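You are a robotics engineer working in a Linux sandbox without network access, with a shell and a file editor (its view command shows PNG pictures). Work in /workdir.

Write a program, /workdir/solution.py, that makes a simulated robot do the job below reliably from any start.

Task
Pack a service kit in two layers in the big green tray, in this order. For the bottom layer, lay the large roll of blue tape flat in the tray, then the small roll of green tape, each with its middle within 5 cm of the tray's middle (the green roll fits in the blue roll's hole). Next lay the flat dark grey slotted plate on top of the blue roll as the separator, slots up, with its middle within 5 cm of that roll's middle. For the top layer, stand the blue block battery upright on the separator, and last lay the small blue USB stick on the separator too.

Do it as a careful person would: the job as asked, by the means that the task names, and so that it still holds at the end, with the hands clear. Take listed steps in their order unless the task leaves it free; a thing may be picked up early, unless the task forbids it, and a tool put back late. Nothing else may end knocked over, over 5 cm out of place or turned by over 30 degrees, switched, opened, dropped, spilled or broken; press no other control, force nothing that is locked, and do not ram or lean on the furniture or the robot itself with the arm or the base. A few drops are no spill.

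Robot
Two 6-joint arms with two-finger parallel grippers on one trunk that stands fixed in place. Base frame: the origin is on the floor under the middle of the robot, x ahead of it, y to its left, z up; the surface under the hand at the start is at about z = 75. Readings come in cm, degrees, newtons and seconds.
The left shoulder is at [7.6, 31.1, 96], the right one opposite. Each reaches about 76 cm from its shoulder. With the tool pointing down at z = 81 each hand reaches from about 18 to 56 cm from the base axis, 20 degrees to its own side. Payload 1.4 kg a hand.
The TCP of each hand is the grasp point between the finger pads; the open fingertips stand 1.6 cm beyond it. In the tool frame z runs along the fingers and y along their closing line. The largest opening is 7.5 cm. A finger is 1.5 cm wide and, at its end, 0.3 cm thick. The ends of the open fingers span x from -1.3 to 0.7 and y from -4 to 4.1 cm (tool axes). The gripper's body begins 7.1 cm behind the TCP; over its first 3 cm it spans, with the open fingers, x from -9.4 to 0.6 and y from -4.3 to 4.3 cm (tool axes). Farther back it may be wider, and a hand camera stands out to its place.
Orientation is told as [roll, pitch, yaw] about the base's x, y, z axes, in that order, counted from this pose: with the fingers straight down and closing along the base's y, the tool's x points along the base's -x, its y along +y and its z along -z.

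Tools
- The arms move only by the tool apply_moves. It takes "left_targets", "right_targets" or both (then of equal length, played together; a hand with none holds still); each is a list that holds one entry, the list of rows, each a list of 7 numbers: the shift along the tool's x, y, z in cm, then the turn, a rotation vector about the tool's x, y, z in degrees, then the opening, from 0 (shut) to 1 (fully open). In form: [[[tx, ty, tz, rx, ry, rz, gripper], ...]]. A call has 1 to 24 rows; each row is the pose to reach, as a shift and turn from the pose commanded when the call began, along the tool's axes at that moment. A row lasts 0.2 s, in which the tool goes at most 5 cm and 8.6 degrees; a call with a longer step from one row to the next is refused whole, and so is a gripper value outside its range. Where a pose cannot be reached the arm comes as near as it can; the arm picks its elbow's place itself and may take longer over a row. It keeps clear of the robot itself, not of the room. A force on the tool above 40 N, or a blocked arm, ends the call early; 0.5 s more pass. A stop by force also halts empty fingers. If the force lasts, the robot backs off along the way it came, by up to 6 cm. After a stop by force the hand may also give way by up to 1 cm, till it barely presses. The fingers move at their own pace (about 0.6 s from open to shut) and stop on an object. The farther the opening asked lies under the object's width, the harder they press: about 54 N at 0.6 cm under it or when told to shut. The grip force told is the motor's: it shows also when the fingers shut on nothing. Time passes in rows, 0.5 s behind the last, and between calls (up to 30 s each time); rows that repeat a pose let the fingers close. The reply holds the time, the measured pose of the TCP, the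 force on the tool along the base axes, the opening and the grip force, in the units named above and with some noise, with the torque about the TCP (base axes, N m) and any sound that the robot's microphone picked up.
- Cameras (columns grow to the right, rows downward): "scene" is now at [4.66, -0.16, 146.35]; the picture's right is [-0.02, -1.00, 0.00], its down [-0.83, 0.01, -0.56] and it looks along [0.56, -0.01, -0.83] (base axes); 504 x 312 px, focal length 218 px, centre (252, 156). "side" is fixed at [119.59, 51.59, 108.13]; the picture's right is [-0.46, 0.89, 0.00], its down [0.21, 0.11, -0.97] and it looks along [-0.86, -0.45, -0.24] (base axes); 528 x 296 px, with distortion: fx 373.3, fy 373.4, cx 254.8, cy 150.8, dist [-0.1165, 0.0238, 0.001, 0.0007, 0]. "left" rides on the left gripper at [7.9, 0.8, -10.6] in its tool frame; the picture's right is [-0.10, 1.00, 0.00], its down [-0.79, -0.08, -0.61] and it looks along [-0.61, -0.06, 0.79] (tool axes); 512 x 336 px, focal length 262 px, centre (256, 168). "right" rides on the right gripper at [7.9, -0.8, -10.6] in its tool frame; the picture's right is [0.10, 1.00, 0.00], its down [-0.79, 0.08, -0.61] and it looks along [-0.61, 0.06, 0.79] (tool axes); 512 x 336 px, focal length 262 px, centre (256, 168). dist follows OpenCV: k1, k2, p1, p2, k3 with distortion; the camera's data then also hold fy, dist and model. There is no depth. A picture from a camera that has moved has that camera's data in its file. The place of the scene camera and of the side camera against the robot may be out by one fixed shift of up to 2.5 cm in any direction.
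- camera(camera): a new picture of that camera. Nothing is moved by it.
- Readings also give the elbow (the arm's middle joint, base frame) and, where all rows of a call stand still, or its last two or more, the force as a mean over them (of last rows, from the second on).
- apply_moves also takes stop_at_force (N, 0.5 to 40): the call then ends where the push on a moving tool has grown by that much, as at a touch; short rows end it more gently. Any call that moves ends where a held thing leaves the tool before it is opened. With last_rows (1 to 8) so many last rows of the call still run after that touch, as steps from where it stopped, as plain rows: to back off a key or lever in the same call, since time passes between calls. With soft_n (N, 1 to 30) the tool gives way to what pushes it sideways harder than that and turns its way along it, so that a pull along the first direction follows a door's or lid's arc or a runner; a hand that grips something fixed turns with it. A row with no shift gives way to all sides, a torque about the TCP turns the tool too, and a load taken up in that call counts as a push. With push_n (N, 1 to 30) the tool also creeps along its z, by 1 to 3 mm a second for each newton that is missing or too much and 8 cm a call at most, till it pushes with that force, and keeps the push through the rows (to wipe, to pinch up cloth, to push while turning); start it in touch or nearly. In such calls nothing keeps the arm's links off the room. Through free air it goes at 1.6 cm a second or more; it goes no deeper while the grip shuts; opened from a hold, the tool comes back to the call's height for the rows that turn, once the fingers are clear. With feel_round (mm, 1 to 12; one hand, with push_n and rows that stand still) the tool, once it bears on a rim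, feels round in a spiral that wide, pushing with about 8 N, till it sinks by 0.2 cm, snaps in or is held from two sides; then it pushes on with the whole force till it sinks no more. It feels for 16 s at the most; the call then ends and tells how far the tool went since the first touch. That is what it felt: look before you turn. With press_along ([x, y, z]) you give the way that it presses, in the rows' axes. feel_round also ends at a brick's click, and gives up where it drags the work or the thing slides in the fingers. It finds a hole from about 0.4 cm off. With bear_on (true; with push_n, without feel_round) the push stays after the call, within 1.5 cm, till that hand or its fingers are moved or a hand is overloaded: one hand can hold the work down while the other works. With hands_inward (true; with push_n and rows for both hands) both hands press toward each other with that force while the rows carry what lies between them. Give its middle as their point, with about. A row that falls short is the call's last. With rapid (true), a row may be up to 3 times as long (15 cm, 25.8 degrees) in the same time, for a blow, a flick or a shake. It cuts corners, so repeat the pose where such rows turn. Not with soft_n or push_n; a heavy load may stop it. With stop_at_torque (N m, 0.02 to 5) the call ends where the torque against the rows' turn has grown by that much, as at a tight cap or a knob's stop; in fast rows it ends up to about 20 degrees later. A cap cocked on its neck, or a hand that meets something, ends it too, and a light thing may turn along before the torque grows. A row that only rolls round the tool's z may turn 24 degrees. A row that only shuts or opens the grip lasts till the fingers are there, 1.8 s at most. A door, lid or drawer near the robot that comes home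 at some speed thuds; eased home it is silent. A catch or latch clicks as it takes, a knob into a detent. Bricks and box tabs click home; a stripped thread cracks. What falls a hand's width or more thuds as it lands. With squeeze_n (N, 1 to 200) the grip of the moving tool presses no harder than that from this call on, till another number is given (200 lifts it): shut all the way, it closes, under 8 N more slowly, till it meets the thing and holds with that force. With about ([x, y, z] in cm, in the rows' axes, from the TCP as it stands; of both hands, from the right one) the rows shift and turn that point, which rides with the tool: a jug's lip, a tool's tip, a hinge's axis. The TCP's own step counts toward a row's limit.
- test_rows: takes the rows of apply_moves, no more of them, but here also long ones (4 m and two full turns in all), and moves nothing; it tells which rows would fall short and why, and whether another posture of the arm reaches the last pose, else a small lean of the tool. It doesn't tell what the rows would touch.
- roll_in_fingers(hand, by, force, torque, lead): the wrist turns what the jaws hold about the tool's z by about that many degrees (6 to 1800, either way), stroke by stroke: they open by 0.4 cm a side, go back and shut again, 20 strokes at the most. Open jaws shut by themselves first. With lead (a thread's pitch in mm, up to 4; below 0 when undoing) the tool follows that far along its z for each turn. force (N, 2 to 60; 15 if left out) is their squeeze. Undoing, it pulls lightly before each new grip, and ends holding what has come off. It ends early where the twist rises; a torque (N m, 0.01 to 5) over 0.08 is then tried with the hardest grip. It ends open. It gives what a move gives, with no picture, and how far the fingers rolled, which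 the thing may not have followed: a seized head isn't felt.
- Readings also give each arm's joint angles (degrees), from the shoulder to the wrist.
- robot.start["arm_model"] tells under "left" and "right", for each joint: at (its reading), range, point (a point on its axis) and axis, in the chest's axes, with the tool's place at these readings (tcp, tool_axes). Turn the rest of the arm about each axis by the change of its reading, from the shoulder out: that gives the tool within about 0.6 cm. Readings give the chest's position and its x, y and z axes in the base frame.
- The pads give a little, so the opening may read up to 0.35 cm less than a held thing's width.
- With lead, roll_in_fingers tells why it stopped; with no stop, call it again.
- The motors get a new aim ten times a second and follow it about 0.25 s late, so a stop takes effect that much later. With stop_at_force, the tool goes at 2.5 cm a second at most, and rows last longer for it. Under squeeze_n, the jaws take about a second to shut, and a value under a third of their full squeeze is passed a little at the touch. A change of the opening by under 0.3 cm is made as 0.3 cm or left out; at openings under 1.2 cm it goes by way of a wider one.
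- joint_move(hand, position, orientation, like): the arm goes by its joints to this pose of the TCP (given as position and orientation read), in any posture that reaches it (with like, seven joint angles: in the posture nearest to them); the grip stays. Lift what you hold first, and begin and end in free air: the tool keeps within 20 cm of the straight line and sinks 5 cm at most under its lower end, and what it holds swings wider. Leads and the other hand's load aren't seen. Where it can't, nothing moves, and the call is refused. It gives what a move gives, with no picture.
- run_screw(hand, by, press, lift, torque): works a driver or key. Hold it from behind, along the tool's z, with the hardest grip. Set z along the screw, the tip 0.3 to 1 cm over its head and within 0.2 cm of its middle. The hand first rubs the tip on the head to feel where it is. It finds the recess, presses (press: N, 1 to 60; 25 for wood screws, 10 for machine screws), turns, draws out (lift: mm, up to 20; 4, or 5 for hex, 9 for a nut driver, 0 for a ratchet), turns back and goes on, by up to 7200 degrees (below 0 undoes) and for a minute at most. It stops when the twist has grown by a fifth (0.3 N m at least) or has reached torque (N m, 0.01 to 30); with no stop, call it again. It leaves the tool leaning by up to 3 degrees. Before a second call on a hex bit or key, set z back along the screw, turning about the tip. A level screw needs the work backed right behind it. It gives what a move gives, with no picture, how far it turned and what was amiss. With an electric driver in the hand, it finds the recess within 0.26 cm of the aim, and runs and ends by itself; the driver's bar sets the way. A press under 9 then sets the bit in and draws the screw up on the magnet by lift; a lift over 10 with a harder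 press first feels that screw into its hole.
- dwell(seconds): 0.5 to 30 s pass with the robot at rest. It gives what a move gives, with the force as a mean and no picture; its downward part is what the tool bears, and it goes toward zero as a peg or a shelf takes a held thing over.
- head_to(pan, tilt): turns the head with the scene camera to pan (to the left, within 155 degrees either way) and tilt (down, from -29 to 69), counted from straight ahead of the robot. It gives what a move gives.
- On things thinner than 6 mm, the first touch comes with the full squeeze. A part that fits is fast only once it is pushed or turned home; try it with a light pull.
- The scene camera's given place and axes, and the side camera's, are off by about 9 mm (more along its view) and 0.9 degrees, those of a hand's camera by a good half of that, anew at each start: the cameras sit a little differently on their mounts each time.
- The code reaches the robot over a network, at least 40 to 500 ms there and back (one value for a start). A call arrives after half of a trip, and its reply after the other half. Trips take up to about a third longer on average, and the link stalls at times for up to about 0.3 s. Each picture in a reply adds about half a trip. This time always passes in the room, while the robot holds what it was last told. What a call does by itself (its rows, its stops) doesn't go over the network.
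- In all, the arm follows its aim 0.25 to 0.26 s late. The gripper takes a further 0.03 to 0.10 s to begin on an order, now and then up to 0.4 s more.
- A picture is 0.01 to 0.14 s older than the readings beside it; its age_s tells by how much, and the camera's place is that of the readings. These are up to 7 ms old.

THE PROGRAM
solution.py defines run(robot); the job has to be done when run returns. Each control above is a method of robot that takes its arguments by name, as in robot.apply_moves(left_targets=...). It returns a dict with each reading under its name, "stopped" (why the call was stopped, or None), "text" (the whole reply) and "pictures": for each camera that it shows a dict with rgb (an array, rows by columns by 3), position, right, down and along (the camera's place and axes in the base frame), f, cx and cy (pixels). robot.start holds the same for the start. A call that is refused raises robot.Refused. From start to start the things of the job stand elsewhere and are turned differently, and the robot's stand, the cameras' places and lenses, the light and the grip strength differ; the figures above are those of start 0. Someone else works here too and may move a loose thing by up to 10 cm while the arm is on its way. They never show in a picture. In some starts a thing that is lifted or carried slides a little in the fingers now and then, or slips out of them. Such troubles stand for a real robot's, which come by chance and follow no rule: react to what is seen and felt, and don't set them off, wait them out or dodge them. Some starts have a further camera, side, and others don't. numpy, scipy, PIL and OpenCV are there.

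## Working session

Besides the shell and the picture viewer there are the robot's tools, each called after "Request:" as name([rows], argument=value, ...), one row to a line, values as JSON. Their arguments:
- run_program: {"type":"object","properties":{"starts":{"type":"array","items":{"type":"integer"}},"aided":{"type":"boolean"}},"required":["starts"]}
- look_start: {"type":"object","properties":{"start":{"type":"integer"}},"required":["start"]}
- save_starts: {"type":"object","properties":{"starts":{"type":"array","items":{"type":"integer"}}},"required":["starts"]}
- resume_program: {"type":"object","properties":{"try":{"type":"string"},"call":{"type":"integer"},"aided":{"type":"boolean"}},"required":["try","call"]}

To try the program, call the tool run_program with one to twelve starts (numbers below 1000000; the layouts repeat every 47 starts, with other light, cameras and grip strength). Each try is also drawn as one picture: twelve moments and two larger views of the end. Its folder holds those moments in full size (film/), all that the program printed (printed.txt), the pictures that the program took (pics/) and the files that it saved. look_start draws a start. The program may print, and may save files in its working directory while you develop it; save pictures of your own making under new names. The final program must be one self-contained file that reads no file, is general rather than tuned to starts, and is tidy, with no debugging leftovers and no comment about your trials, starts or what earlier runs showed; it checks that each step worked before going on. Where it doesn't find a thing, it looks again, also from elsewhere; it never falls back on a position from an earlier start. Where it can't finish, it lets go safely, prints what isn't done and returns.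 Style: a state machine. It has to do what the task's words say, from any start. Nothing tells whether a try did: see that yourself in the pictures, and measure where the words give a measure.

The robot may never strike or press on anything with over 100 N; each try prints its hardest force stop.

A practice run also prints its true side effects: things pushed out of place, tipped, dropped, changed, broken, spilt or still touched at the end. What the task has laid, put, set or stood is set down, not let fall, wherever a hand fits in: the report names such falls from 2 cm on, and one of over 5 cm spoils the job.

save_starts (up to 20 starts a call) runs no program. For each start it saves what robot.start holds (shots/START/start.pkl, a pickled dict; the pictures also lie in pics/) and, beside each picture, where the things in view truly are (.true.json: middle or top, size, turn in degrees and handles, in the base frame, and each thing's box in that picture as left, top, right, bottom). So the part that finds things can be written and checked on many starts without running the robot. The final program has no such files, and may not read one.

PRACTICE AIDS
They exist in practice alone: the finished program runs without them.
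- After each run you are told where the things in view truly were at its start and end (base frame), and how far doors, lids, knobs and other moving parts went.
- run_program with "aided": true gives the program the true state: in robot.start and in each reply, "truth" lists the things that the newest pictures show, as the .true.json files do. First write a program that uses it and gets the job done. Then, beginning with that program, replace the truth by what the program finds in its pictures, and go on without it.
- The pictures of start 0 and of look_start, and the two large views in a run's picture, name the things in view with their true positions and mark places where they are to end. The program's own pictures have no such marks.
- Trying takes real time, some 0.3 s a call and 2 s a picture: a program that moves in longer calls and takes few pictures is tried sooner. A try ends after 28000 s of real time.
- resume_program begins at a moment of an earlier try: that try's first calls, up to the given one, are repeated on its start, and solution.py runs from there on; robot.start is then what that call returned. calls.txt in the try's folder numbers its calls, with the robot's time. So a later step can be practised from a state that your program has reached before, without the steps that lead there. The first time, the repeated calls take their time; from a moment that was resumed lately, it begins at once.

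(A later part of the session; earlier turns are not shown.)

```bash
cd /workdir && cat src/c_shapes.py src/d_search.py
```

```text
# -------------------------------------------------------------------------------------- shapes

FULL_OPENING = 7.5
# One finger in the tool frame, y counted outwards from its pad.
FINGER_FRONT = np.array([[0.7, 0.2, 1.35], [0.7, 0.72, -1.4], [0.7, 2.37, -5.3], [0.6, 2.6, -6.6]])
FINGER_BACK = np.array([[0.55, 0.0, 1.48], [-0.68, 0.0, 1.48], [-4.42, 0.1, -3.3], [-8.0, 0.1, -6.6]])
FINGER_APEX, FINGER_WEDGE = np.array([0.7, 0.0, 3.25]), 38.0
LEANS = np.arange(-10.0, 51, 2.5)


def finger_points(outline, opening, sign):
    return (outline + np.asarray(opening)[..., None, None] * Y / 2) * [1, sign, 1]


def pinch(point, heading, lean, depth):
    """Tool poses whose wedge-shaped fingers are centred on a point and end some depth below it."""
    angle = np.radians(lean)
    to_apex = depth + 1.77 * np.cos(angle) + np.minimum(1.38 * np.sin(angle), 0)
    ahead = to_apex * (np.tan(angle) - np.tan(np.radians(FINGER_WEDGE) - angle)) / 2
    return shift(*point) @ turn(Z, heading) @ shift(ahead, 0, -to_apex) @ hand_pose(0, lean) @ shift(*-FINGER_APEX)


@dataclass
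class Grips:
    """Ways to grip a thing; indexing gives one of them."""
    approach: np.ndarray  # the tool in the thing's frame before the fingers close
    hold: np.ndarray  # and once they have squared the thing up
    width: np.ndarray
    opening: np.ndarray
    depth: np.ndarray
    cost: np.ndarray

    def __getitem__(self, index):
        return Grips(*(values[index] if np.ndim(values) else values for values in vars(self).values()))


class Fingers:
    """The outline of the open fingers, by which a hand camera's place on its mount is measured."""

    def __init__(self, opening):
        self.opening = opening

    def edges(self, eye, fine):
        parts = []
        for sign in (-1, 1):
            front, back = (finger_points(line, self.opening, sign) for line in (FINGER_FRONT, FINGER_BACK))
            for k, spacing in enumerate((0.15, 0.4)):
                parts.append(straight_edge(front[k], front[k + 1], sign * Y, BRIGHT, spacing=spacing))
                parts.append(straight_edge(back[k], back[k + 1], Z - X, BRIGHT, spacing=spacing))
        return np.vstack(parts)


def ramp(values, zero, one):
    return np.clip((values - zero) / (one - zero), 0, 1)


def hues(rgb):
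    """Logarithms of red and of blue against green."""
    red, green, blue = np.moveaxis(np.log(rgb + 8), -1, 0)
    return red - green, blue - green


class Shape:
    """A thing's form, about its middle.

    A shape has: half (half its size), probes (points that show its colour), hull (points of its
    outline), evidence(rgb) (how well each pixel has its colour), edges(eye, fine) and grips(pose).
    """
    yaws = np.zeros(1)  # the turns and the step at which it is searched for
    step = 0.5
    attitudes = np.eye(4)[None]  # the ways it can rest, the right one first
    large = True  # whether it is large enough to calibrate a camera by
    thin = False  # whether the fingertips have to feel their way down beside it

    def distance(self, points):
        return outside(abs(points) - self.half)

    def top(self, points):
        """Height of the surface that it offers under each point."""
        return np.where(self.distance(points * [1, 1, 0]) < 0, self.half[2], -np.inf)

    def right_way_round(self, view, pose):
        return pose


class Tray(Shape):
    half = np.array([20.35, 15.35, 3.5])
    wall, floor = 0.7, -3.1
    yaws, step = np.arange(0.0, 180, 6), 2.0
    probes = np.clip(1.5 * circle(30), -1, 1) * [16, 11, 0] + Z * floor
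    hull = box_points(half)

    def distance(self, points):
        beyond = (abs(points[..., :2]) - self.half[:2]).max(-1)
        return outside(np.stack([np.maximum(beyond, -beyond - self.wall), abs(points[..., 2]) - self.half[2]], -1))

    def top(self, points):
        return np.where((abs(points[..., :2]) < self.half[:2] - self.wall).all(-1), self.floor, -np.inf)

    def evidence(self, rgb):
        green = rgb[..., 1] - rgb[..., 0]
        return ramp(green / np.median(np.append(green[green > 30], 30)), 0.85, 1.4)

    def edges(self, eye, fine):
        parts = []
        for (out, along), sign in product(((X, Y), (Y, X)), (-1, 1)):
            middle, reach = (sign * out + Z) * self.half, along * (self.half - 1.5)
            parts.append(straight_edge(middle - reach, middle + reach, -sign * out, GREENISH, spacing=1.2))
            if sign * out @ (middle - eye) > 4:
                middle = middle - sign * out * self.wall - 0.1 * Z
                parts.append(straight_edge(middle - reach, middle + reach, sign * out, BRIGHT, spacing=1.2))
        return np.vstack(parts)


def blue_evidence(rgb):
    return ramp(hues(rgb)[1], 0.08, 0.28)


def lime_evidence(rgb):
    red, blue = hues(rgb)
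    return ramp(red - blue, -0.27, -0.12) * ramp(red, -0.15, -0.3) * ramp(blue, -0.15, -0.3)


class Roll(Shape):
    core = 0.3

    def __init__(self, radius, hole, height, colour, evidence):
        self.radius, self.hole, self.colour, self.evidence = radius, hole, colour, evidence
        self.half = np.array([radius, radius, height / 2])
        self.wall, self.midwall = radius - hole, (radius + hole) / 2
        self.probes = circle(16) * (self.midwall + self.core / 2) + Z * self.half
        self.hull = np.vstack([circle(16) * radius + sign * Z * self.half for sign in (-1, 1)])

    def distance(self, points):
        across = abs(length(points[..., :2]) - self.midwall) - self.wall / 2
        return outside(np.stack([across, abs(points[..., 2]) - self.half[2]], -1))

    def edges(self, eye, fine):
        out = circle(48)
        along, top = np.cross(Z, out), Z * self.half
        outline = out * (self.radius - 0.03) + np.where((out @ eye > self.radius)[:, None], -top, top)
        return np.vstack([edge(out * (self.hole + self.core / 2) + top, along, out, RED, self.core),
                          edge(outline, along, -out, self.colour)])

    def grips(self, pose):
        """By the wall, with one finger in the hole."""
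        heading, sign, lean = grid(np.arange(0, 360, 15), (-1, 1), LEANS[4::2])
        depth = 2 * self.half[2] - 0.7
        tools = turn(Z, heading) @ pinch((0, sign * self.midwall, self.half[2]), 0, lean, depth)
        return Grips(tools, tools, self.wall, self.wall + min(self.hole - 0.1, 2.6), depth, abs(lean - 15) / 20)


class Plate(Shape):
    """The separator: a thin base with pairs of ribs along its x, each pair with a slot between."""
    half = np.array([6.03, 11.28, 0.5])
    base = -0.25
    ribs = 3.5 * (np.arange(6) - 2.5)
    yaws, step = np.arange(0.0, 180, 7.5), 1.2
    probes = box_points([5, 10, 0], (4, 7, 1))
    hull = box_points(half, (4, 7, 2))
    thin = True

    def evidence(self, rgb):
        red, blue = hues(rgb)
        return ramp(abs(red), 0.3, 0.18) * ramp(abs(blue), 0.25, 0.16) * ramp(rgb[..., 1], 185, 150)

    def edges(self, eye, fine):
        wide, long, top = self.half
        parts = []
        for sign in (-1, 1):
            end = 0.1 - top if sign * eye[1] > long else self.base
            parts.append(straight_edge([-wide, sign * long, end], [wide, sign * long, end], sign * Y, GREENISH))
            side = 0.1 - top if sign * eye[0] > wide else self.base
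            for channel in 3.5 * np.arange(-3, 4):
                parts.append(straight_edge([sign * wide, channel - 0.7, side], [sign * wide, channel + 0.7, side],
                                           sign * X, GREENISH, spacing=0.35))
        if fine:
            parts += [straight_edge([-wide, y, top], [wide, y, top], Y, -BRIGHT, 0.27) for y in self.ribs]
        return np.vstack(parts)

    def grips(self, pose):
        """Across the two middle pairs of ribs."""
        heading, lean = grid((0, 180), LEANS)
        tools = pinch((0, 0, self.half[2]), heading, lean, 0.7)
        return Grips(tools, tools, 4.8, 6.7, 0.7, abs(lean) / 10)


class Block(Shape):
    """A blue body with metal parts at one end."""
    yaws, step = np.arange(0.0, 180, 20), 0.4
    large = False

    def __init__(self, half, body, rounding, metal, attitudes):
        self.half, self.body, self.metal, self.attitudes = map(np.array, (half, body, metal, attitudes))
        self.middle, self.rounding = self.body - self.half, rounding
        self.thin = self.half[2] < 0.6
        self.evidence = blue_evidence
        self.probes = box_points(self.body - 0.35, (3, 3, 3)) + self.middle
        self.hull = box_points(self.body) + self.middle

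    def edges(self, eye, fine):
        parts = []
        for k, first, second in product(range(3), (-1, 1), (-1, 1)):
            along, one, other = np.roll(np.eye(3), k, 0) * [[1], [first], [second]]
            inner = self.body - self.rounding
            middle = self.middle + (one + other) * inner
            if (one @ (eye - middle) > 0) != (other @ (eye - middle) > 0):
                out = unit(np.cross(along, eye - middle))
                out *= np.sign(out @ (one + other))
                middle = middle + self.rounding * out
                parts.append(straight_edge(middle - along * inner, middle + along * inner, -out, BLUISH, spacing=0.25))
        return np.vstack(parts)

    def right_way_round(self, view, pose):
        """The pose or its half turn, whichever has the metal where the picture is paler."""
        up = np.eye(3)[abs(pose[2, :3]).argmax()]
        poses = pose @ shift(*self.middle) @ turn(up, np.array([0, 180])) @ shift(*-self.middle)
        return poses[sample(view.rgb, view.project(apply(poses, self.metal)))[..., 0].sum(1).argmax()]

    def grips(self, pose):
        """Across two upright faces, if need be askew, so that closing turns it square."""
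        rest = SQUARE_TURNS[(SQUARE_TURNS[:, 2, :3] @ pose[2, :3]).argmax()]
        half = abs(rest[:3, :3]) @ self.half
        heading, skew, lean, play = grid((0, 90, 180, 270), np.arange(-48, 49, 12), LEANS, (1.3, 2.6))
        across, along = (np.where(heading % 180, half[k], half[1 - k]) for k in (0, 1))
        opening = 2 * (across * np.cos(np.radians(skew)) + along * np.sin(np.radians(abs(skew)))) + play
        depth = 2 * half[2] if self.thin else min(2 * half[2] - 0.4, 2.2)
        approach, hold = (inverse(rest) @ pinch((0, 0, half[2]), way, lean, depth) for way in (heading + skew, heading))
        limit = 0.7 * np.degrees(np.arctan2(along, across))
        cost = abs(lean - 15) / 20 + 2.5 * (skew / limit) ** 2 + (play < 2) + 0.4 * across
        grips = Grips(approach, hold, 2 * across, np.minimum(opening, FULL_OPENING), depth, cost)
        return grips[abs(skew) < limit - 1]


SQUARE_TURNS = turn(Rotation.create_group("O").as_rotvec(degrees=True), 1.0)
TRAY = Tray()
BLUE_ROLL = Roll(5.6, 3.8, 2.5, BLUISH, blue_evidence)
GREEN_ROLL = Roll(3.1, 1.7, 1.9, YELLOWISH, lime_evidence)
PLATE = Plate()
BATTERY = Block(half=[1.3, 0.85, 2.4], body=[1.3, 0.85, 2.28], rounding=0.18,
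                metal=[[-0.65, 0, 2.35], [0.65, 0, 2.35]], attitudes=[np.eye(4), turn(X, 90), turn(Y, 90)])
STICK = Block(half=[2.9, 0.88, 0.45], body=[2.2, 0.88, 0.45], rounding=0.35,
              metal=box_points([0.3, 0.3, 0]) + [2.3, 0, 0.2], attitudes=[np.eye(4)])


# ---------------------------------------------------------------------------- things on the bench

RESTING = np.array([0, 0, 20, 3, 3, 0])
HELD = np.array([6, 6, 8, 0.6, 0.6, 0.35])
ROBOT_BEAM = np.array([3.0, 0.0, 86.0]), np.array([10.0, 40.0, 3.0])


def pick_pixels(image, pixels):
    """Values of an image at some pixels; beyond the picture those of its border."""
    column, row = np.moveaxis(np.clip(np.round(pixels), 0, np.array(image.shape[::-1]) - 1).astype(int), -1, 0)
    return image[row, column]


class ColourMatch:
    """Tells how much more of a shape's colour lies inside its outline than around it."""

    def __init__(self, view, shape):
        self.view, self.shape = view, shape
        evidence = np.where(view.clear, shape.evidence(view.rgb), 0.3)
        self.evidence = np.pad(evidence[1:-1, 1:-1], 1, constant_values=0.3)

    def scores(self, poses):
        view, shape = self.view, self.shape
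        scores = np.zeros(len(poses))
        likely = pick_pixels(self.evidence, view.project(apply(poses, shape.probes[1::4]))).mean(1) > 0.35
        poses, rays = poses[likely], circle(24)[:, :2]
        hull = view.project(apply(poses, shape.hull))
        middle = hull.mean(1, keepdims=True)
        extent = ((hull - middle) @ rays.T).max(1)
        margin = 1 + shape.step * view.focal / view.depth(poses[:, None, :3, 3])
        around = np.hstack([middle + (extent + times * margin)[..., None] * rays for times in (1, 2)])
        inside = view.project(apply(poses, shape.probes))
        scores[likely] = pick_pixels(self.evidence, inside).mean(1) - pick_pixels(self.evidence, around).mean(1)
        return scores

    def best(self, stacks, count, spacing, by_turn):
        """The best of some stacks of poses, leaving out those that are much like a better one."""
        poses = np.concatenate([stack[self.scores(stack) > 0.15] for stack in stacks])
        poses, guesses = poses[np.argsort(-self.scores(poses))], []
        while len(poses) and len(guesses) < count:
            guesses.append(poses[0])
            turned = abs((poses[0, :3, :3] * poses[:, :3, :3]).sum(1)).min(1) < 0.9
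            poses = poses[(apart(poses, poses[0]) > spacing) | (turned & by_turn)]
        return guesses


@dataclass(eq=False)
class Thing:
    name: str
    shape: Shape
    base: "Thing" = None  # the thing by which its place is set
    pose: np.ndarray = None  # None while it isn't known
    handled: bool = False  # once it was gripped it may lie any way up
    set_down: bool = False  # whether it was set down with care where it is now
    packed: bool = False
    setbacks: int = 0


class Bench:
    """The things of the job, where they are and where they belong."""

    def __init__(self):
        self.tray = Thing("green tray", TRAY)
        self.blue = Thing("blue roll", BLUE_ROLL, self.tray)
        self.green = Thing("green roll", GREEN_ROLL, self.blue)
        self.plate = Thing("slotted plate", PLATE, self.blue)
        self.battery = Thing("battery", BATTERY, self.plate)
        self.stick = Thing("USB stick", STICK, self.plate)
        self.kit = [self.blue, self.green, self.plate, self.battery, self.stick]
        self.overview = self.strange = None

    def known(self, *but):
        return [thing for thing in [self.tray] + self.kit if thing.pose is not None and thing not in but]

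    @property
    def safe_height(self):
        tops = [apply(thing.pose, box_points(thing.shape.half))[:, 2].max() for thing in self.known()]
        return max(tops + [BENCH + 2 * TRAY.half[2]]) + 2.5

    def distance(self, points, *but):
        """How far points are from the known things and the robot's stand."""
        distances = [thing.shape.distance(apply(inverse(thing.pose), points)) for thing in self.known(*but)]
        return np.min(distances + [outside(abs(points - ROBOT_BEAM[0]) - ROBOT_BEAM[1])], 0)

    def floor(self, thing, spots):
        """The height on which a thing would rest at some spots."""
        points = spots[:, None] + 0.7 * thing.shape.half[:2].min() * circle(8)
        tops = [other.pose[2, 3] + other.shape.top(apply(inverse(other.pose), points)).max(1)
                for other in self.known() if other.shape.large and thing.base and other.name != thing.name
                and (other.packed or other is self.tray)]
        return np.max(tops + [np.full(len(spots), BENCH)], 0)

    def note_clutter(self, view):
        """Remember where the head's view shows something other than the bench and known things."""
        for thing in self.known():
            view.hide(apply(thing.pose, box_points(thing.shape.half)))
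        self.overview, self.strange = view, cv2.dilate(np.uint8(hues(view.rgb)[0] > -0.2) | np.uint8(
            blue_evidence(view.rgb) > 0.5), np.ones((3, 3), np.uint8))

    def in_clutter(self, points, thing):
        """Whether points may lie in some other thing that stands on the bench."""
        feet = points * [1, 1, 0] + BENCH * Z
        view = copy(self.overview)
        view.clear = view.clear & self.strange
        view.hide(apply(thing.pose, box_points(thing.shape.half + 0.5)))
        inside = [pick_pixels(view.clear, view.project(part)) > 0 for part in (points - 0.5 * Z, feet)]
        return np.all(inside, 0) & (points[..., 2] < BENCH + 6)

    def guesses(self, view, thing, middle, radius, count, by_turn=True):
        """Likely resting poses of a thing around a point, by its colour."""
        shape = thing.shape
        steps = np.arange(-radius, radius, max(shape.step, radius / 100))
        spots = middle * [1, 1, 0] + grid(steps, steps, [BENCH]).T
        spots = spots[(spots[:, 0] > 15) & (np.min([length(spots - base) for base in ARM_BASE.values()], 0) < 80)]
        spots[:, 2] = self.floor(thing, spots)
        turns = [shift(z=abs(attitude[2, :3]) @ shape.half) @ turn(Z, yaw) @ attitude
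                 for attitude in shape.attitudes[:None if thing.handled else 1] for yaw in shape.yaws]
        moves = shift(*spots.T) - np.eye(4)
        return ColourMatch(view, shape).best((moves + way for way in turns), count, 3, by_turn)

    def measure(self, view, thing, guesses, least_seen=0.4):
        """Fit a resting thing from some guesses. Takes the best fit over if it is convincing."""
        shape, colour = thing.shape, ColourMatch(view, thing.shape)
        fits = [fit(view, shape, guess, RESTING, shape.large) for guess in guesses]
        merits = [result.support + colour.scores(result.pose[None])[0] / 2
                  if result.support > 0.65 and result.seen > least_seen else 0 for result in fits]
        if max(merits, default=0) < (0.65 if shape.large else 0.9):
            return False
        best = fits[np.argmax(merits)]
        if shape.large and best.support > 0.75:
            view.learn(best)
        thing.pose = shape.right_way_round(view, best.pose)
        return True

    def locate(self, view, thing, middle, radius):
        return self.measure(view, thing, self.guesses(view, thing, middle, radius, count=6))

    def places(self, thing):
        """Poses in which a thing may be packed, and the cost of each."""
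        base, rise = thing.base.pose, thing.base.shape.half[2] + thing.shape.half[2]
        spins = turn(Z, np.arange(0, 360, 15))
        if thing is self.blue:
            towards = (ARM_BASE["right"] - base[:3, 3]) * [1, 1, 0]
            nearer = shift(*unit(towards) * np.clip(length(towards) - 50, 0, 2.5))
            return nearer @ base @ shift(z=TRAY.floor + BLUE_ROLL.half[2]) @ spins, 0.0
        if thing is self.green:
            return base @ shift(z=GREEN_ROLL.half[2] - BLUE_ROLL.half[2]) @ spins, 0.0
        if thing is self.plate:
            poses = base @ shift(z=rise) @ turn(Z, np.arange(0, 360, 7.5))
            room = TRAY.distance(apply(inverse(self.tray.pose) @ poses, PLATE.hull)).min(1)
            askew = wrap(bearing(poses[:, :3, 0]) - bearing(base[:3, 3] - ARM_BASE["right"]), 180)
            return poses, np.where(room > 1.2, np.maximum(2.5 - room, 0) ** 2 + abs(askew) / 20, np.inf)
        if thing is self.battery:
            x, y, yaw = grid((-3, -1.5, 0, 1.5, 3), PLATE.ribs[2:4], np.arange(0, 360, 30))
            poses = base @ shift(x, y, rise) @ turn(Z, yaw)
            farther = length(poses[:, :3, 3] - ARM_BASE["right"]) - length(base[:3, 3] - ARM_BASE["right"])
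            costs = 1 - 0.3 * farther + abs(wrap(yaw, 90)) / 100
        else:
            x, y, yaw = grid((-3, -1.5, 0, 1.5, 3), 1.75 * np.arange(-3, 4), (0, 90, 180, 270))
            along_ribs, on_rib = yaw % 180 == 0, y % 3.5 > 1
            middles = shift(*-STICK.middle[:, None] * ~along_ribs)
            poses, costs = (base @ shift(x, y, rise) @ turn(Z, yaw) @ middles)[along_ribs == on_rib], 0.0
            room = BATTERY.distance(apply(inverse(self.battery.pose) @ poses, box_points(STICK.half, (6, 2, 1))))
            poses = poses[room.min(1) > 0.8]
        return poses, costs + 2 * np.maximum(apart(poses, self.blue.pose) - 3.5, 0)

    def in_place(self, thing):
        """Whether a thing lies as the job asks, with some room for error."""
        if tilt(thing.pose) > 8:
            return False
        x, y, z = (inverse(thing.base.pose) @ thing.pose)[:3, 3]
        if thing in (self.blue, self.green):
            low = thing.pose[2, 3] - thing.shape.half[2] < BENCH + 1
            return low and apart(thing.pose, self.tray.pose) < 4.5 and (thing is self.blue or np.hypot(x, y) < 1.3)
        on_top = abs(z - thing.shape.half[2] - thing.base.shape.half[2]) < 0.9
        if thing is self.plate:
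            return on_top and np.hypot(x, y) < 2.5
        return on_top and abs(x) < 5 and abs(y) < 8
```

```bash
cd /workdir && cat src/e_arm.py src/f_plan.py
```

```text
# ------------------------------------------------------------------------------------ the robot

class Setback(Exception):
    """A step did not work out."""


class Arm:
    """One arm with its gripper and camera.

    Poses that go in and out are true ones. The readings differ from them by offsets of the
    joints, which the camera's pictures reveal bit by bit.
    """

    def __init__(self, robot, side):
        self.robot, self.side, self.base = robot, side, ARM_BASE[side]
        mirror = MIRROR[side]
        self.rest = shift(26, -42 * mirror, 100) @ hand_pose(-25 * mirror, 0)
        self.calibration = Calibration(spread=[0.3, 0.3, 0.5, 2.2, 1.2, 2.2, 0.15],
                                       drift=[0, 0, 0, 0.35, 0.45, 0.1, 0.15])
        self.zeroed = jacobian(side, shift(42, -30 * mirror, 85) @ DOWN)[3:]
        mount = shift(7.95, -0.79 * mirror, -10.63) @ turn(Z, 90 - 5.6 * mirror) @ turn(X, -37.75)
        self.note(robot.start)
        self.aim, self.opening = self.reading, FULL_OPENING
        view = View(robot.start["pictures"][side], mount, Calibration([0.4, 0.4, 0.4, 0.5, 0.5, 0.5]))
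        self.mount = fit(view, Fingers(self.width), np.eye(4), np.zeros(6), True, (28, 20, 14, 10, 7, 5, 3, 2)).camera
        self.body = np.vstack([box_points([5, 4.8, 1.5], (4, 5, 2)) + [-4.4, 0, -8.6],
                               np.linspace([1, 0, -12], [7, 0, -11], 4),
                               apply(self.mount, box_points([1.2, 1.2, 1.2]) - Z)])

    def note(self, reply):
        self.reading = shift(*reply[f"{self.side}_position"])
        self.reading[:3, :3] = Rotation.from_euler("xyz", reply[f"{self.side}_orientation"], degrees=True).as_matrix()
        self.reading = self.reading @ DOWN
        self.width = reply[f"{self.side}_grip_width"]
        self.elbow = np.array(reply[f"{self.side}_elbow"])

    def offsets(self):
        """The joints' offsets, and the shift with which the readings are right ahead of the arm."""
        joints, sag = np.split(self.calibration.errors, [6])
        return joints, shift(*(sag * Z - self.zeroed @ joints))

    @property
    def tool(self):
        joints, moved = self.offsets()
        return moved @ tool_at(self.side, joints_for(self.side, self.reading)[0] + joints)

    def joints(self, tools):
        """Joint readings for true tool poses, and the reach that is left over."""
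        offsets, moved = self.offsets()
        joints, reach = joints_for(self.side, inverse(moved) @ tools)
        return joints - offsets, reach

    def slack(self, tools):
        """Roughly how far tool poses lie inside what the arm can reach."""
        joints, reach = self.joints(tools)
        to_limit = np.minimum(joints - JOINT_RANGE[:, 0], JOINT_RANGE[:, 1] - joints).min(-1)
        return np.minimum(reach, to_limit / 4)

    def outline(self, opening):
        """Points on fingers, gripper and camera in the tool frame, for one opening or a stack."""
        line = np.vstack([np.linspace(*pair, 4) for side in (FINGER_FRONT, FINGER_BACK) for pair in zip(side, side[1:])])
        fingers = [finger_points(line, opening, sign) for sign in (-1, 1)]
        return np.concatenate(fingers + [np.broadcast_to(self.body, np.shape(opening) + self.body.shape)], -2)

    def view(self):
        """A picture of the hand's camera, taken once the arm has stopped swaying."""
        self.note(self.robot.dwell(seconds=0.8))
        tool = self.tool
        effect = np.c_[jacobian(self.side, self.reading), np.eye(6)[:, 5]]
        effect[3:, :6] -= self.zeroed
        picture = self.robot.camera(camera=self.side)["pictures"][self.side]
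        view = View(picture, tool @ self.mount, self.calibration, effect, tool[:3, 3])
        for sign in (-1, 1):
            view.hide(apply(tool, finger_points(np.vstack([FINGER_FRONT, FINGER_BACK]), self.width, sign)))
        view.hide(apply(tool, box_points([5, 6, 0.5]) + [-4.4, 0, -7.1]))
        return view

    def follow(self, aims, **options):
        """Send poses, given as the readings count them, as rows."""
        for first in range(0, len(aims), 24):
            part = aims[first:first + 24]
            steps = [difference(np.eye(4), inverse(self.aim) @ aim) for aim in part]
            rows = [[*step[3:].tolist(), *step[:3].tolist(), float(self.opening / FULL_OPENING)] for step in steps]
            reply = self.robot.apply_moves(**{f"{self.side}_targets": [rows]}, **options)
            self.note(reply)
            self.aim = self.reading if reply["stopped"] else part[-1]
            if reply["stopped"]:
                raise Setback(f"the {self.side} arm stopped: {reply['stopped']}")

    def trace(self, aims, pace):
        """Go along a path of aims, starting and ending gently, by up to pace cm a row."""
        aims = np.concatenate([self.aim[None], aims])
        steps = np.array([difference(*pair) for pair in zip(aims, aims[1:])])
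        rows = np.cumsum(np.r_[0, np.maximum(length(steps[:, 3:]), length(steps[:, :3]) / 2) / pace + 1e-6])
        progress = np.sin(np.linspace(0, np.pi / 2, 2 + int(rows[-1] * np.pi / 2))[1:]) ** 2
        marks = np.interp(progress * rows[-1], rows, np.arange(len(aims))) - 1e-9
        self.follow([nudge(steps[int(k)] * (k % 1), aims[int(k), :3, 3]) @ aims[int(k)] for k in marks] + [aims[-1]])

    def glide(self, tools, pace=2.0):
        """Go straight to a pose, or through a stack of poses."""
        self.trace(tool_at(self.side, self.joints(tools.reshape(-1, 4, 4))[0]), pace)

    def raised(self, tools, points, height):
        """Tool poses lifted till some points of theirs are at a height, and drawn in to stay in reach."""
        tools = shift(z=np.maximum(height - apply(tools, points)[..., 2].min(-1), 0)) @ tools
        inward = unit((self.base - tools[..., :3, 3]) * [1, 1, 0])
        return shift(*(inward.T * 1.1 * np.maximum(0.3 - self.joints(tools)[1], 0))) @ tools

    def travel(self, goal, height, cargo=np.empty((0, 3))):
        """Rise, swing over by the joints with hand and cargo above a height, and go down to a pose."""
        points = np.vstack([self.outline(self.width), cargo])
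        ends = self.raised(np.array([self.tool, goal]), points, height)
        if ends[0, 2, 3] > self.tool[2, 3] + 0.5:
            self.glide(ends[0])
        way = tool_at(self.side, np.linspace(*self.joints(ends)[0], 16) + self.offsets()[0])
        self.glide(self.raised(self.offsets()[1] @ way[1:], points, height), pace=3.8)
        if ends[1, 2, 3] > goal[2, 3]:
            self.glide(goal)

    def settle(self, goal, tolerance=0.12, tries=5):
        """Bring the tool to a pose nearby by aiming beyond it as far as the soft joints fall short."""
        for attempt in range(tries):
            miss = difference(self.tool, goal)
            if length(miss[3:] * [1, 1, 0.6]) < tolerance and length(miss[:3]) < 1.2:
                break
            aim = nudge(miss * (0.8 if attempt else 1), self.aim[:3, 3]) @ self.aim
            beyond = aim[:3, 3] - self.reading[:3, 3] - miss[3:]
            self.trace((shift(*(np.clip(beyond, -1.8, 1.8) - beyond)) @ aim)[None], pace=1.0)
        return difference(self.tool, goal)[3:]

    def touch_down(self, goal, beyond=0.6):
        """Lower the tool along the vertical through a pose till it stalls; tells how far above it."""
        sunk = []
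        while len(sunk) < 25 and self.tool[2, 3] > goal[2, 3] - beyond and (len(sunk) < 3 or sum(sunk[-2:]) > 0.12):
            before = self.tool
            aside = np.clip(0.4 * (goal[:2, 3] - before[:2, 3]), -0.08, 0.08)
            self.follow([shift(*aside, -0.2) @ self.aim])
            sunk.append(before[2, 3] - self.tool[2, 3])
        return self.tool[2, 3] - goal[2, 3]

    def grip(self, opening, **options):
        self.opening = min(opening, FULL_OPENING)
        self.follow([self.aim] * 4, **options)


class Head:
    def __init__(self, robot, arms):
        self.robot, self.arms = robot, arms
        self.calibration = Calibration([0.7, 0.7, 0.7, 1.5, 1.5, 1.5])
        self.direction = None

    def align(self, error):
        """Shift the camera by its last unknown error, and keep it there."""
        errors = self.calibration.errors + np.r_[0, 0, 0, error]
        self.calibration = Calibration(np.full(6, 0.01))
        self.calibration.errors = errors

    def view(self, pan=0, tilt_down=54):
        if self.direction != (pan, tilt_down):
            self.robot.head_to(pan=pan, tilt=tilt_down)
            self.direction = pan, tilt_down
        picture = self.robot.camera(camera="scene")["pictures"]["scene"]
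        camera = np.eye(4)
        camera[:3] = np.transpose([picture[key] for key in ("right", "down", "along", "position")])
        view = View(picture, nudge(self.calibration.errors, camera[:3, 3]) @ camera, self.calibration)
        for arm in self.arms:
            wrist = apply(arm.tool, [[-FINGER_OFFSET, 0, -8], [-FINGER_OFFSET, 0, -HAND_LINK - WRIST_LINK]])
            joints = np.vstack([wrist, arm.elbow, arm.base])
            for link in zip(joints, joints[1:]):
                view.hide(np.vstack([end + box_points([3, 3, 3]) for end in link]))
            for part in np.split(apply(arm.tool, arm.outline(arm.width)), [-12]):
                view.hide(part)
        return view


# ------------------------------------------------------------------------------------- planning

@dataclass
class Move:
    grip: Grips
    place: np.ndarray  # where the thing goes, in its base's frame if it has one
    base: Thing
    cost: float

    @property
    def goal(self):
        return self.base.pose @ self.place if self.base else self.place


def tool_costs(bench, arm, tools, openings, thing, *ignored):
    """How awkward each tool pose is; infinite where it's out of reach or the hand would bump."""
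    slack = np.minimum(arm.slack(tools), arm.slack(shift(z=9) @ tools) + 1.2)
    costs, fine = np.full(len(tools), np.inf), slack > 0.5
    tools, outline = tools[fine], arm.outline(np.broadcast_to(openings, fine.shape)[fine])
    points = apply(tools, outline)
    over_bench = np.where(outline[..., 2] < -3, points[..., 2] - BENCH, np.inf)
    room = np.minimum(bench.distance(points, thing, *ignored), over_bench - 0.5).min(1)
    wrist = abs(arm.joints(tools)[0][:, 4:] - [90, 0]).sum(1)
    costs[fine] = np.where(room > 0.25, np.maximum(2 - room, 0) ** 2 + np.maximum(1.5 - slack[fine], 0) + wrist / 150
                           + np.sqrt(bench.in_clutter(points, thing).sum(1)), np.inf)
    return costs


def plan_move(bench, arm, thing, places, place_costs, base):
    """The handiest grip and place for a thing, or None."""
    grips = thing.shape.grips(thing.pose)
    costs = grips.cost + tool_costs(bench, arm, thing.pose @ grips.approach, grips.opening, thing)
    order = np.argsort(costs)[:np.isfinite(costs).sum()]
    order = order[np.unique(grips.hold[order].round(2), axis=0, return_index=True)[1]]
    grip, place = grid(order, np.arange(len(places))).astype(int)
    costs = costs[grip] + np.broadcast_to(place_costs, len(places))[place]
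    tools = places[place] @ grips.hold[grip]
    chosen = np.argsort(costs + 3 * np.maximum(1.5 - arm.slack(tools), 0))[:3000]
    grip, place = grip[chosen], place[chosen]
    costs = costs[chosen] + tool_costs(bench, arm, tools[chosen], grips[grip].width + 1, thing, base, bench.green)
    if not np.isfinite(costs).any():
        return None
    best = costs.argmin()
    return Move(grips[grip[best]], inverse(base.pose if base else np.eye(4)) @ places[place[best]], base, costs[best])


def plan_look(bench, arm, thing, pose, swing=0.0):
    """A tool pose from which the hand's camera has a free view of a thing at some pose."""
    target = pose[:3, 3]
    aside, lean, higher = grid(np.arange(-90, 91, 15), np.arange(-10, 46, 5), (0, 3, 6))
    turns = hand_pose(bearing(target - arm.base) + aside, lean)
    rays = turns[:, :3, :3] @ unit(np.array([-0.42, 0, 1]))
    eyes = target + rays / rays[:, 2:] * (17 + 0.9 * thing.shape.half.max() + higher[:, None])
    tools = shift(*(eyes - turns[:, :3, :3] @ arm.mount[:3, 3]).T) @ turns
    corners = apply(pose, thing.shape.hull[::len(thing.shape.hull) // 8]) + 0.2 * Z
    sight = corners + np.arange(0.5, 12, 0.5)[:, None, None, None] * unit(eyes[:, None] - corners)
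    hidden = (bench.distance(sight, thing) < 0).any(0).mean(1)
    points = apply(tools, arm.outline(FULL_OPENING))
    too_low = np.maximum(bench.safe_height - points[..., 2].min(1), 2 - bench.distance(points).min(1))
    costs = (abs(aside - swing) / 45 + abs(lean - 10) / 15 + higher / 4 + 8 * hidden
             + 20 * np.maximum(too_low, 0) + 20 * np.maximum(0.8 - arm.slack(tools), 0))
    return arm.raised(tools[costs.argmin()], arm.outline(FULL_OPENING), bench.safe_height)
```

```bash
cd /workdir && cat src/g_job.py src/z_dev.py; cat ed.py lg.sh devlib.py fake.py replay.py
```

```text
# -------------------------------------------------------------------------------- state machine

class State(Enum):
    SURVEY = auto()
    INSPECT = auto()
    PLAN = auto()
    GRASP = auto()
    CARRY = auto()
    SET_DOWN = auto()
    VERIFY = auto()
    RECOVER = auto()
    FINISH = auto()
    DONE = auto()


class Job:
    """Each state is a method of the same name that returns the next state."""
    MOST_SETBACKS = 10
    WORK_AREA = np.array([50.0, 0.0, BENCH]), 62

    def __init__(self, robot):
        self.robot = robot
        self.arms = {side: Arm(robot, side) for side in MIRROR}
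        self.head = Head(robot, self.arms.values())
        self.bench = Bench()
        self.arm = self.arms["left"]
        self.thing = self.bench.kit[0]
        self.spots = []  # poses at which the thing is still to be looked for
        self.move = None
        self.held = None  # the thing's pose in the tool frame while it is gripped

    def run(self):
        state = State.SURVEY
        while state is not State.DONE:
            try:
                state = getattr(self, state.name.lower())()
            except (Setback, self.robot.Refused) as trouble:
                print(f"{self.thing.name}, {state.name.lower()}: {trouble}")
                self.thing.setbacks += 1
                state = State.DONE if state is State.FINISH else State.RECOVER
        for thing in self.bench.kit:
            if not thing.packed:
                print(f"Not done: the {thing.name} is not packed.")

    def survey(self):
        """With the arms aside, find the tray and likely places of the next thing."""
        bench = self.bench
        self.park(*self.arms.values())
        waiting = [thing for thing in bench.kit if not thing.packed]
        if not waiting:
            return State.FINISH
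        self.thing = waiting[0]
        view = self.head.view()
        if not self.follow_tray(view):
            raise Setback("the tray is not to be seen")
        for thing in waiting:
            if thing.shape.large and not bench.locate(view, thing, *self.WORK_AREA):
                thing.pose = None
        self.spots = bench.guesses(view, self.thing, *self.WORK_AREA, count=6, by_turn=False)
        if self.thing.pose is not None:
            self.spots.insert(0, self.thing.pose)
        bench.note_clutter(view)
        return State.INSPECT

    def inspect(self):
        """Measure the thing from close by at the next likely place."""
        if not self.spots:
            raise Setback("it is not to be found")
        bench, thing, spot = self.bench, self.thing, self.spots.pop(0)
        self.take_arm("left" if spot[1, 3] > 5 else "right")
        view = self.look_at(thing, spot)
        if not bench.locate(view, thing, spot[:3, 3], 14):
            self.spots = [other for other in self.spots if apart(other, spot) > 3]
            return State.INSPECT
        if thing is bench.blue:
            self.align_head()
        return State.PLAN

    def plan(self):
        bench, thing = self.bench, self.thing
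        self.move = plan_move(bench, self.arm, thing, *bench.places(thing), thing.base)
        if not self.move:
            thing.setbacks = 99
            raise Setback("there is no way to grip it")
        return State.GRASP

    def grasp(self):
        bench, arm, thing, grip = self.bench, self.arm, self.thing, self.move.grip
        arm.opening, planned = grip.opening, thing.pose
        arm.travel(shift(z=grip.depth + 2.5) @ planned @ grip.approach, bench.safe_height)
        if not bench.measure(arm.view(), thing, [planned], least_seen=0.2) or apart(thing.pose, planned) > 1.5:
            raise Setback("it is no longer where it was")
        goal = thing.pose @ grip.approach
        arm.settle(shift(z=grip.depth + 0.7) @ goal, tolerance=0.25)
        if thing.shape.thin:
            arm.settle(shift(z=0.5) @ goal, tolerance=0.2)
            arm.touch_down(goal)
        else:
            arm.settle(goal, tolerance=0.2)
        arm.grip(0)
        if abs(arm.width - grip.width) > 0.9:
            raise Setback("the fingers did not get hold of it")
        self.held = inverse(shift(z=arm.tool[2, 3] - goal[2, 3]) @ thing.pose @ grip.hold) @ thing.pose
        thing.pose, thing.handled, thing.set_down = None, True, False
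        return State.CARRY

    def carry(self):
        bench, arm, thing = self.bench, self.arm, self.thing
        above = 2.5 + 2.5 * (thing is bench.green)
        arm.travel(shift(z=above) @ self.move.goal @ inverse(self.held), bench.safe_height,
                   apply(self.held, thing.shape.hull))
        return State.SET_DOWN

    def set_down(self):
        bench, arm, thing, move = self.bench, self.arm, self.thing, self.move
        view = arm.view()
        result = fit(view, thing.shape, arm.tool @ self.held, HELD, reaches=(20, 14, 10, 7, 5, 3, 3, 2))
        if result.support > 0.6:
            self.held = inverse(arm.tool) @ result.pose
        view.hide(apply(arm.tool @ self.held, thing.shape.hull), 4)
        if thing not in (bench.blue, bench.plate) and not bench.measure(view, move.base, [move.base.pose], 0.15):
            print("base not seen")
        goal = move.goal @ inverse(self.held)
        if thing is bench.green:
            goal = shift(*goal[:3, 1] * 0.42 * np.sign(self.held[1, 3])) @ goal
            for above in (3.2, 1.8):
                arm.settle(shift(z=above) @ goal)
        arm.settle(shift(z=0.6) @ goal)
        arm.touch_down(goal)
        thing.pose, thing.set_down, self.held = arm.tool @ self.held, True, None
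        arm.grip(arm.width + (0.7 if thing is bench.green else 1.6))
        arm.settle(shift(z=move.grip.depth + 1.5) @ arm.tool, tries=1)
        return State.VERIFY

    def verify(self):
        bench, thing = self.bench, self.thing
        view = self.look_at(thing, thing.pose)
        if not bench.locate(view, thing, thing.pose[:3, 3], 8):
            raise Setback("it is not where it was set down")
        thing.packed = bench.in_place(thing)
        if not thing.packed:
            raise Setback("it does not lie as it should")
        return State.SURVEY

    def recover(self):
        self.arm.grip(self.arm.width + 1.6)
        return State.SURVEY if self.thing.setbacks < 2 else State.FINISH

    def finish(self):
        self.park(*self.arms.values())
        return State.DONE

    def park(self, *arms):
        for arm in arms:
            if apart(arm.tool, arm.rest) > 3:
                arm.travel(arm.rest, self.bench.safe_height)

    def take_arm(self, side):
        self.arm = self.arms[side]
        self.park(*(arm for arm in self.arms.values() if arm is not self.arm))

    def look_at(self, thing, pose, swing=0.0):
        self.arm.travel(plan_look(self.bench, self.arm, thing, pose, swing), self.bench.safe_height)
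        if self.arm.opening < FULL_OPENING:
            self.arm.grip(FULL_OPENING)
        return self.arm.view()

    def follow_tray(self, view):
        """Find the tray in the head's view; what is packed goes along if it has been moved."""
        tray = self.bench.tray
        before = tray.pose
        guesses = self.bench.guesses(view, tray, *self.WORK_AREA, count=12)
        if not self.bench.measure(view, tray, guesses + [before] * (before is not None)):
            return False
        if before is not None and tray.pose[:3, 0] @ before[:3, 0] < 0:
            tray.pose = tray.pose @ turn(Z, 180)
        return True

    def align_head(self):
        """Correct the head camera's place by the thing that a hand's camera has just measured."""
        seen = copy(self.thing)
        if self.bench.locate(self.head.view(), seen, seen.pose[:3, 3], 6):
            error = (self.thing.pose - seen.pose)[:3, 3] * [1, 1, 0]
            self.head.align(error)
            self.bench.overview.camera = shift(*error) @ self.bench.overview.camera
            for thing in self.bench.known(self.thing):
                thing.pose = shift(*error) @ thing.pose


def run(robot):
    Job(robot).run()


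# ---- DEV ONLY
import pickle as _pk, traceback as _tb, builtins as _b, time as _time
np.set_printoptions(precision=2, suppress=True, linewidth=220)
_L=[]; _REC=[]; _TR={}; _J=[None]; _N=[0]
_TN={'masking tape':'blue roll','insulating tape':'green roll','memory tray':'slotted plate','pass tray':'green tray','block battery':'battery','usb stick':'USB stick'}
def _log(*a): _L.append(f'[{_N[0]}] '+' '.join(f'{x:.2f}' if isinstance(x,float) else str(x) for x in a))
def print(*a): _log('PRINT',*a); _b.print(str(a[0])[:110])
class _R:
    def __init__(s,r): s.r=r; s.start=r.start; s.Refused=r.Refused; s._t(r.start); _REC.append(('start',{},s._slim(r.start)))
    def _slim(s,r): return {k:v for k,v in r.items() if k not in('left','right','scene','side')}
    def _t(s,r):
        for t in r.get('truth') or []:
            if t['name'] in _TN: _TR[_TN[t['name']]]=t
    def __getattr__(s,n):
        def f(**k):
            _N[0]+=1
            try: r=getattr(s.r,n)(**k)
            except s.Refused as e: _REC.append((n,k,str(e))); raise
            s._t(r); _REC.append((n,k,s._slim(r)))
            if r.get('stopped'): _log('STOP',r['text'][:400].replace('\n',' '))
            return r
        return f
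def _cmp(name,P):
    t=_TR.get(name)
    if P is None: return 'None'
    return f"{P[:3,3]} yaw {bearing(P[:3,0]):.0f} tilt {tilt(P):.0f}"+(f" ERR {P[:3,3]-t['centre']} yaw {wrap(bearing(P[:3,0])-t['yaw']):.0f} truetilt {t.get('tilt')}" if t else '')
def _wrap(c,n,after):
    g=getattr(c,n) if isinstance(c,type) else c[n]
    def f(*a,**k):
        r=g(*a,**k); after(r,*a,**k); return r
    setattr(c,n,f) if isinstance(c,type) else c.__setitem__(n,f)
_F=[]; _DS=[]
def _keep(kind,v,name,g):
    _DS.append(dict(n=_N[0],kind=kind,name=name,camera=v.camera.copy(),effect=v.effect,pivot=v.pivot,doubt=v.calibration.doubt.copy(),clear=np.packbits(v.clear),guesses=list(g),truth=dict(_TR),tool=_J[0].arm.tool,known={t.name:(t.pose,t.packed,t.handled) for t in [_J[0].bench.tray]+_J[0].bench.kit}))
def _before(c,n,before):
    g=getattr(c,n) if isinstance(c,type) else c[n]
    def f(*a,**k):
        before(*a,**k); return g(*a,**k)
    setattr(c,n,f) if isinstance(c,type) else c.__setitem__(n,f)
_before(Bench,'measure',lambda b,v,t,g,*a,**k:_keep('rest',v,t.name,g))
_before(globals(),'fit',lambda v,sh,g,sp,*a,**k:sp is HELD and _keep('held',v,_J[0].thing.name,[g]))
_wrap(globals(),'fit',lambda r,v,sh,g,sp,*a,**k:(_F.append(r),sp is HELD and _log('  heldfit',float(r.support),float(r.seen),'d',difference(g,r.pose),_cmp(_J[0].thing.name,r.pose))))
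_wrap(Bench,'measure',lambda r,b,v,t,g,*a,**k:(_log('  measure','head' if len(v.calibration.errors)==6 else 'hand',t.name,r,' '.join(f'{f.support:.2f}/{f.seen:.1f}' for f in sorted(_F[len(_F)-len(g):],key=lambda f:-f.support)[:3]),_cmp(t.name,t.pose) if r else ''),_F.clear()))
_wrap(Arm,'settle',lambda r,a,*x,**k:_log('  settle',r))
_wrap(Arm,'touch_down',lambda r,a,g,*x,**k:_log('  touch',difference(g,a.tool)))
_wrap(Arm,'grip',lambda r,a,*x,**k:_log('  grip',float(a.opening),a.width))
def _pm(r,b,a,t,*x,**k):
    if r is None: return _log('  plan none')
    T=t.pose@r.grip.approach; _log('  plan',a.side,'cost',float(r.cost),'lean',float(180-tilt(T)),'w',float(r.grip.width),'open',float(r.grip.opening),'skew',float(length(difference(r.grip.approach,r.grip.hold)[:3])),'q',a.joints(T)[0],a.joints(r.goal@r.grip.hold)[0],'place',r.place[:3,3])
_wrap(globals(),'plan_move',_pm)
def _state(n):
    g=getattr(Job,n)
    def f(s): _log(n.upper(),s.thing.name); return g(s)
    setattr(Job,n,f)
for _s in State:
    if _s is not State.DONE: _state(_s.name.lower())
def run(robot):
    t0=_time.process_time()
    try:
        _J[0]=Job(_R(robot)); _J[0].run()
        for a in _J[0].arms.values(): _log('cal',a.calibration.errors)
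        for t in _J[0].bench.known(): _log('final',t.name,_cmp(t.name,t.pose))
    except Exception: _log(_tb.format_exc()); _b.print('CRASH',_tb.format_exc()[-500:])
    finally:
        _log('cpu',_time.process_time()-t0)
        open('log.txt','w').write('\n'.join(_L)+'\n'); _pk.dump(_REC,open('rec.pkl','wb')); _pk.dump(_DS,open('ds.pkl','wb'))
import glob
def rep(a,b,n=1):
    hits=[f for f in sorted(glob.glob('/workdir/src/*.py')) if a in open(f).read()]
    assert hits, 'NOT FOUND: '+a[:80]
    tot=sum(open(f).read().count(a) for f in hits); assert n==0 or tot==n,(tot,a[:80])
    for f in hits:
        s=open(f).read().replace(a,b); open(f,'w').write(s)
def between(a,b,new):
    hits=[f for f in sorted(glob.glob('/workdir/src/*.py')) if a in open(f).read()]; assert len(hits)==1,(hits,a)
    s=open(hits[0]).read(); assert s.count(a)==1,a; i=s.index(a); j=s.index(b,i+len(a)) if b else len(s); open(hits[0],'w').write(s[:i]+new+s[j:])
#!/bin/bash
# lg.sh run start from-pattern [to-pattern]
sed -n "/$3/,/${4:-^NEVER}/p" runs/$1_start$2/log.txt | grep -v "measure head.*True\|grip 7.50" | sed 's/  */ /g' | cut -c1-210
import glob,pickle,json,time
for f in sorted(glob.glob('src/[a-y]_*.py')): exec(compile(open(f).read(),f,'exec'))
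from mont import mont
np.set_printoptions(precision=2,suppress=True,linewidth=200)
NAMES={'masking tape':BLUE_ROLL,'insulating tape':GREEN_ROLL,'memory tray':PLATE,'pass tray':TRAY,'block battery':BATTERY,'usb stick':STICK}
def truth(s):
    tr={t['name']:shift(*t['centre'])@turn(Z,t['yaw']) for f in glob.glob(f'shots/{s}/pics/000_*.true.json') for t in json.load(open(f))['things'] if t['name'] in NAMES}
    for n in tr: tr[n][2,3]=75+NAMES[n].half[2]
    return tr
def overlay(v,pairs,S=1.25):
    im=cv2.resize(np.clip(v.rgb*(.6+.4*v.clear[...,None]),0,255).astype(np.uint8)[:,:,::-1],None,fx=S,fy=S,interpolation=cv2.INTER_CUBIC)
    for sh,T in pairs:
        E=sh.edges((inverse(T)@v.camera)[:3,3],True); P,_,o,f=match_edges(v,E,T,2)
        for u,oo,ff in zip(v.project(P),o,f): cv2.circle(im,tuple((((u+.5)*S-.5)*16).astype(int)),12,(0,255,255) if ff and abs(oo)<1.3 else (0,0,255),-1,cv2.LINE_AA,4)
    return im
def _read(r,side):
    T=shift(*r[side+'_position']); T[:3,:3]=Rotation.from_euler('xyz',r[side+'_orientation'],degrees=True).as_matrix(); return T@DOWN
def _mount(side): return shift(7.95,-.79*MIRROR[side],-10.63)@turn(Z,90-5.6*MIRROR[side])@turn(X,-37.75)
def _calib(pic,side):
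    return fit(View(pic,_mount(side),Calibration([.4,.4,.4,.5,.5,.5])),Fingers(7.51),np.eye(4),np.zeros(6),True,(28,20,14,10,7,5,3,2)).camera
def _jac(side,T):
    q=joints_for(side,T)[0]; T0=tool_at(side,q); return np.array([difference(T0,t) for t in tool_at(side,q+.1*np.eye(6))]).T*10
def _handview(pic,r,side,M,cal):
    T=_read(r,side); j=_jac(side,T); j[3:]-=_jac(side,shift(42,-30*MIRROR[side],85)@DOWN)[3:]; E=np.c_[j,np.eye(6)[:,3:]]
    T=nudge(E@cal.errors,T[:3,3])@T; v=View(pic,T@M,cal,E,T[:3,3])
    for sg in (-1,1): v.hide(apply(T,finger_points(np.vstack([FINGER_FRONT,FINGER_BACK]),r[side+'_grip_width'],sg)))
    v.hide(apply(T,box_points([5,6,.5])+[-4.4,0,-7.1]))
    return v
def _headview(pic):
    C=np.eye(4); C[:3]=np.array([pic[k] for k in('right','down','along','position')]).T
    return View(pic,C,Calibration([.7,.7,.7,1.5,1.5,1.5]))
SHAPE={'blue roll':BLUE_ROLL,'green roll':GREEN_ROLL,'slotted plate':PLATE,'green tray':TRAY,'battery':BATTERY,'USB stick':STICK}
def items(pattern,name=None,kind=None,cam='hand',ns=None):
    for d in sorted(glob.glob('runs/'+pattern)):
        try: ds=pickle.load(open(d+'/ds.pkl','rb'))
        except FileNotFoundError: continue
        rec=pickle.load(open(d+'/rec.pkl','rb')); last=None
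        for e in ds:
            if (name and e['name']!=name) or (kind and e['kind']!=kind) or (cam and (cam=='head')!=(len(e['doubt'])==6)) or (ns and e['n'] not in ns) or last==(e['n'],e['name'],e['kind']): continue
            last=(e['n'],e['name'],e['kind']); k=e['n']
            while not rec[k][2].get('pictures'): k-=1
            pic=list(rec[k][2]['pictures'].values())[0]; c=Calibration(np.ones(len(e['doubt']))); c.doubt=e['doubt']; c.drift*=0
            v=View(pic,e['camera'],c,e['effect'],e['pivot']); v.clear=np.unpackbits(e['clear'])[:v.clear.size].reshape(v.clear.shape).copy()
            t=e['truth'].get(e['name']); e=dict(e,view=v,tag=f"{d[5:].replace('_start','.')}#{e['n']}",true=shift(*t['centre'])@turn(Z,t['yaw']) if t else None)
            b=Bench()
            for th in [b.tray]+b.kit: th.pose,th.packed,th.handled=e['known'][th.name]
            e['bench']=b; e['thing']=[th for th in [b.tray]+b.kit if th.name==e['name']][0]
            yield e
def zoom(v,sh,T,R=60,S=3):
    im=overlay(v,[(sh,T)],S); u=(np.clip(v.project(T[:3,3]),0,[511,335])*S).astype(int); r=int(R*S)
    return np.ascontiguousarray(np.pad(im,((r,r),(r,r),(0,0)))[u[1]:u[1]+2*r,u[0]:u[0]+2*r])
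# dry run: ideal arm, start pictures only (catches coding errors)
import sys,pickle,os,numpy as np
import solution as S
d=pickle.load(open(f'shots/{sys.argv[1]}/start.pkl','rb'))
log=pickle.load(open(f'runs/004_start{sys.argv[1]}/log.pkl','rb'))
exec(open('devlib.py').read()); tr=truth(int(sys.argv[1])); TR={S._TN[k]:v for k,v in tr.items()}
class R:
    class Refused(Exception): pass
    start=d; st={k:v for k,v in d.items() if k!='pictures'}
    def apply_moves(s,**k):
        for side in MIRROR:
            if side+'_targets' in k:
                rows=np.array(k[side+'_targets'][0]); Ts=[np.eye(4)]+[nudge(np.r_[r[3:6],r[:3]],np.zeros(3)) for r in rows]
                D=np.array([difference(a,b) for a,b in zip(Ts,Ts[1:])]); assert length(D[:,:3]).max()<8.6 and length(D[:,3:]).max()<5,D
                T=_read(s.st,side)@Ts[-1]; s.st[side+'_position']=T[:3,3]; s.st[side+'_orientation']=Rotation.from_matrix((T@DOWN)[:3,:3]).as_euler('xyz',degrees=True)
                s.st[side+'_grip_width']=rows[-1,6]*7.5 or float(S._J[0].move.grip.width)
        return dict(s.st,stopped=None)
    def head_to(s,**k): return s.st
    def camera(s,camera): return {'pictures':{camera:log[0][2] if camera=='scene' else d['pictures'][camera]}}
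m0=S.Bench.measure
def m(b,v,t,g,*a,**k):
    p=t.pose; c=v.calibration.errors.copy(); m0(b,v,t,g,*a,**k); v.calibration.errors=c; t.pose=p if p is not None else TR[t.name]; return True
S.Bench.measure=m
os.chdir('/tmp'); S.run(R()); print(''.join(l for l in open('log.txt') if 'plan' in l or 'PRINT' in l or 'cpu' in l or not l.startswith('[')))
import sys,pickle,os,shutil
import solution as S
d=os.path.abspath(sys.argv[1]); rec=pickle.load(open(d+'/rec.pkl','rb'))
class R:
    class Refused(Exception): pass
    start=rec[0][2]; i=0
    def __getattr__(s,n):
        def f(**k):
            R.i+=1; assert rec[R.i][0]==n,(R.i,n,rec[R.i][0]); return rec[R.i][2]
        return f
os.makedirs('/tmp/rp',exist_ok=True); os.chdir('/tmp/rp'); S.run(R())
if len(sys.argv)>2: shutil.copy('ds.pkl',d)
```

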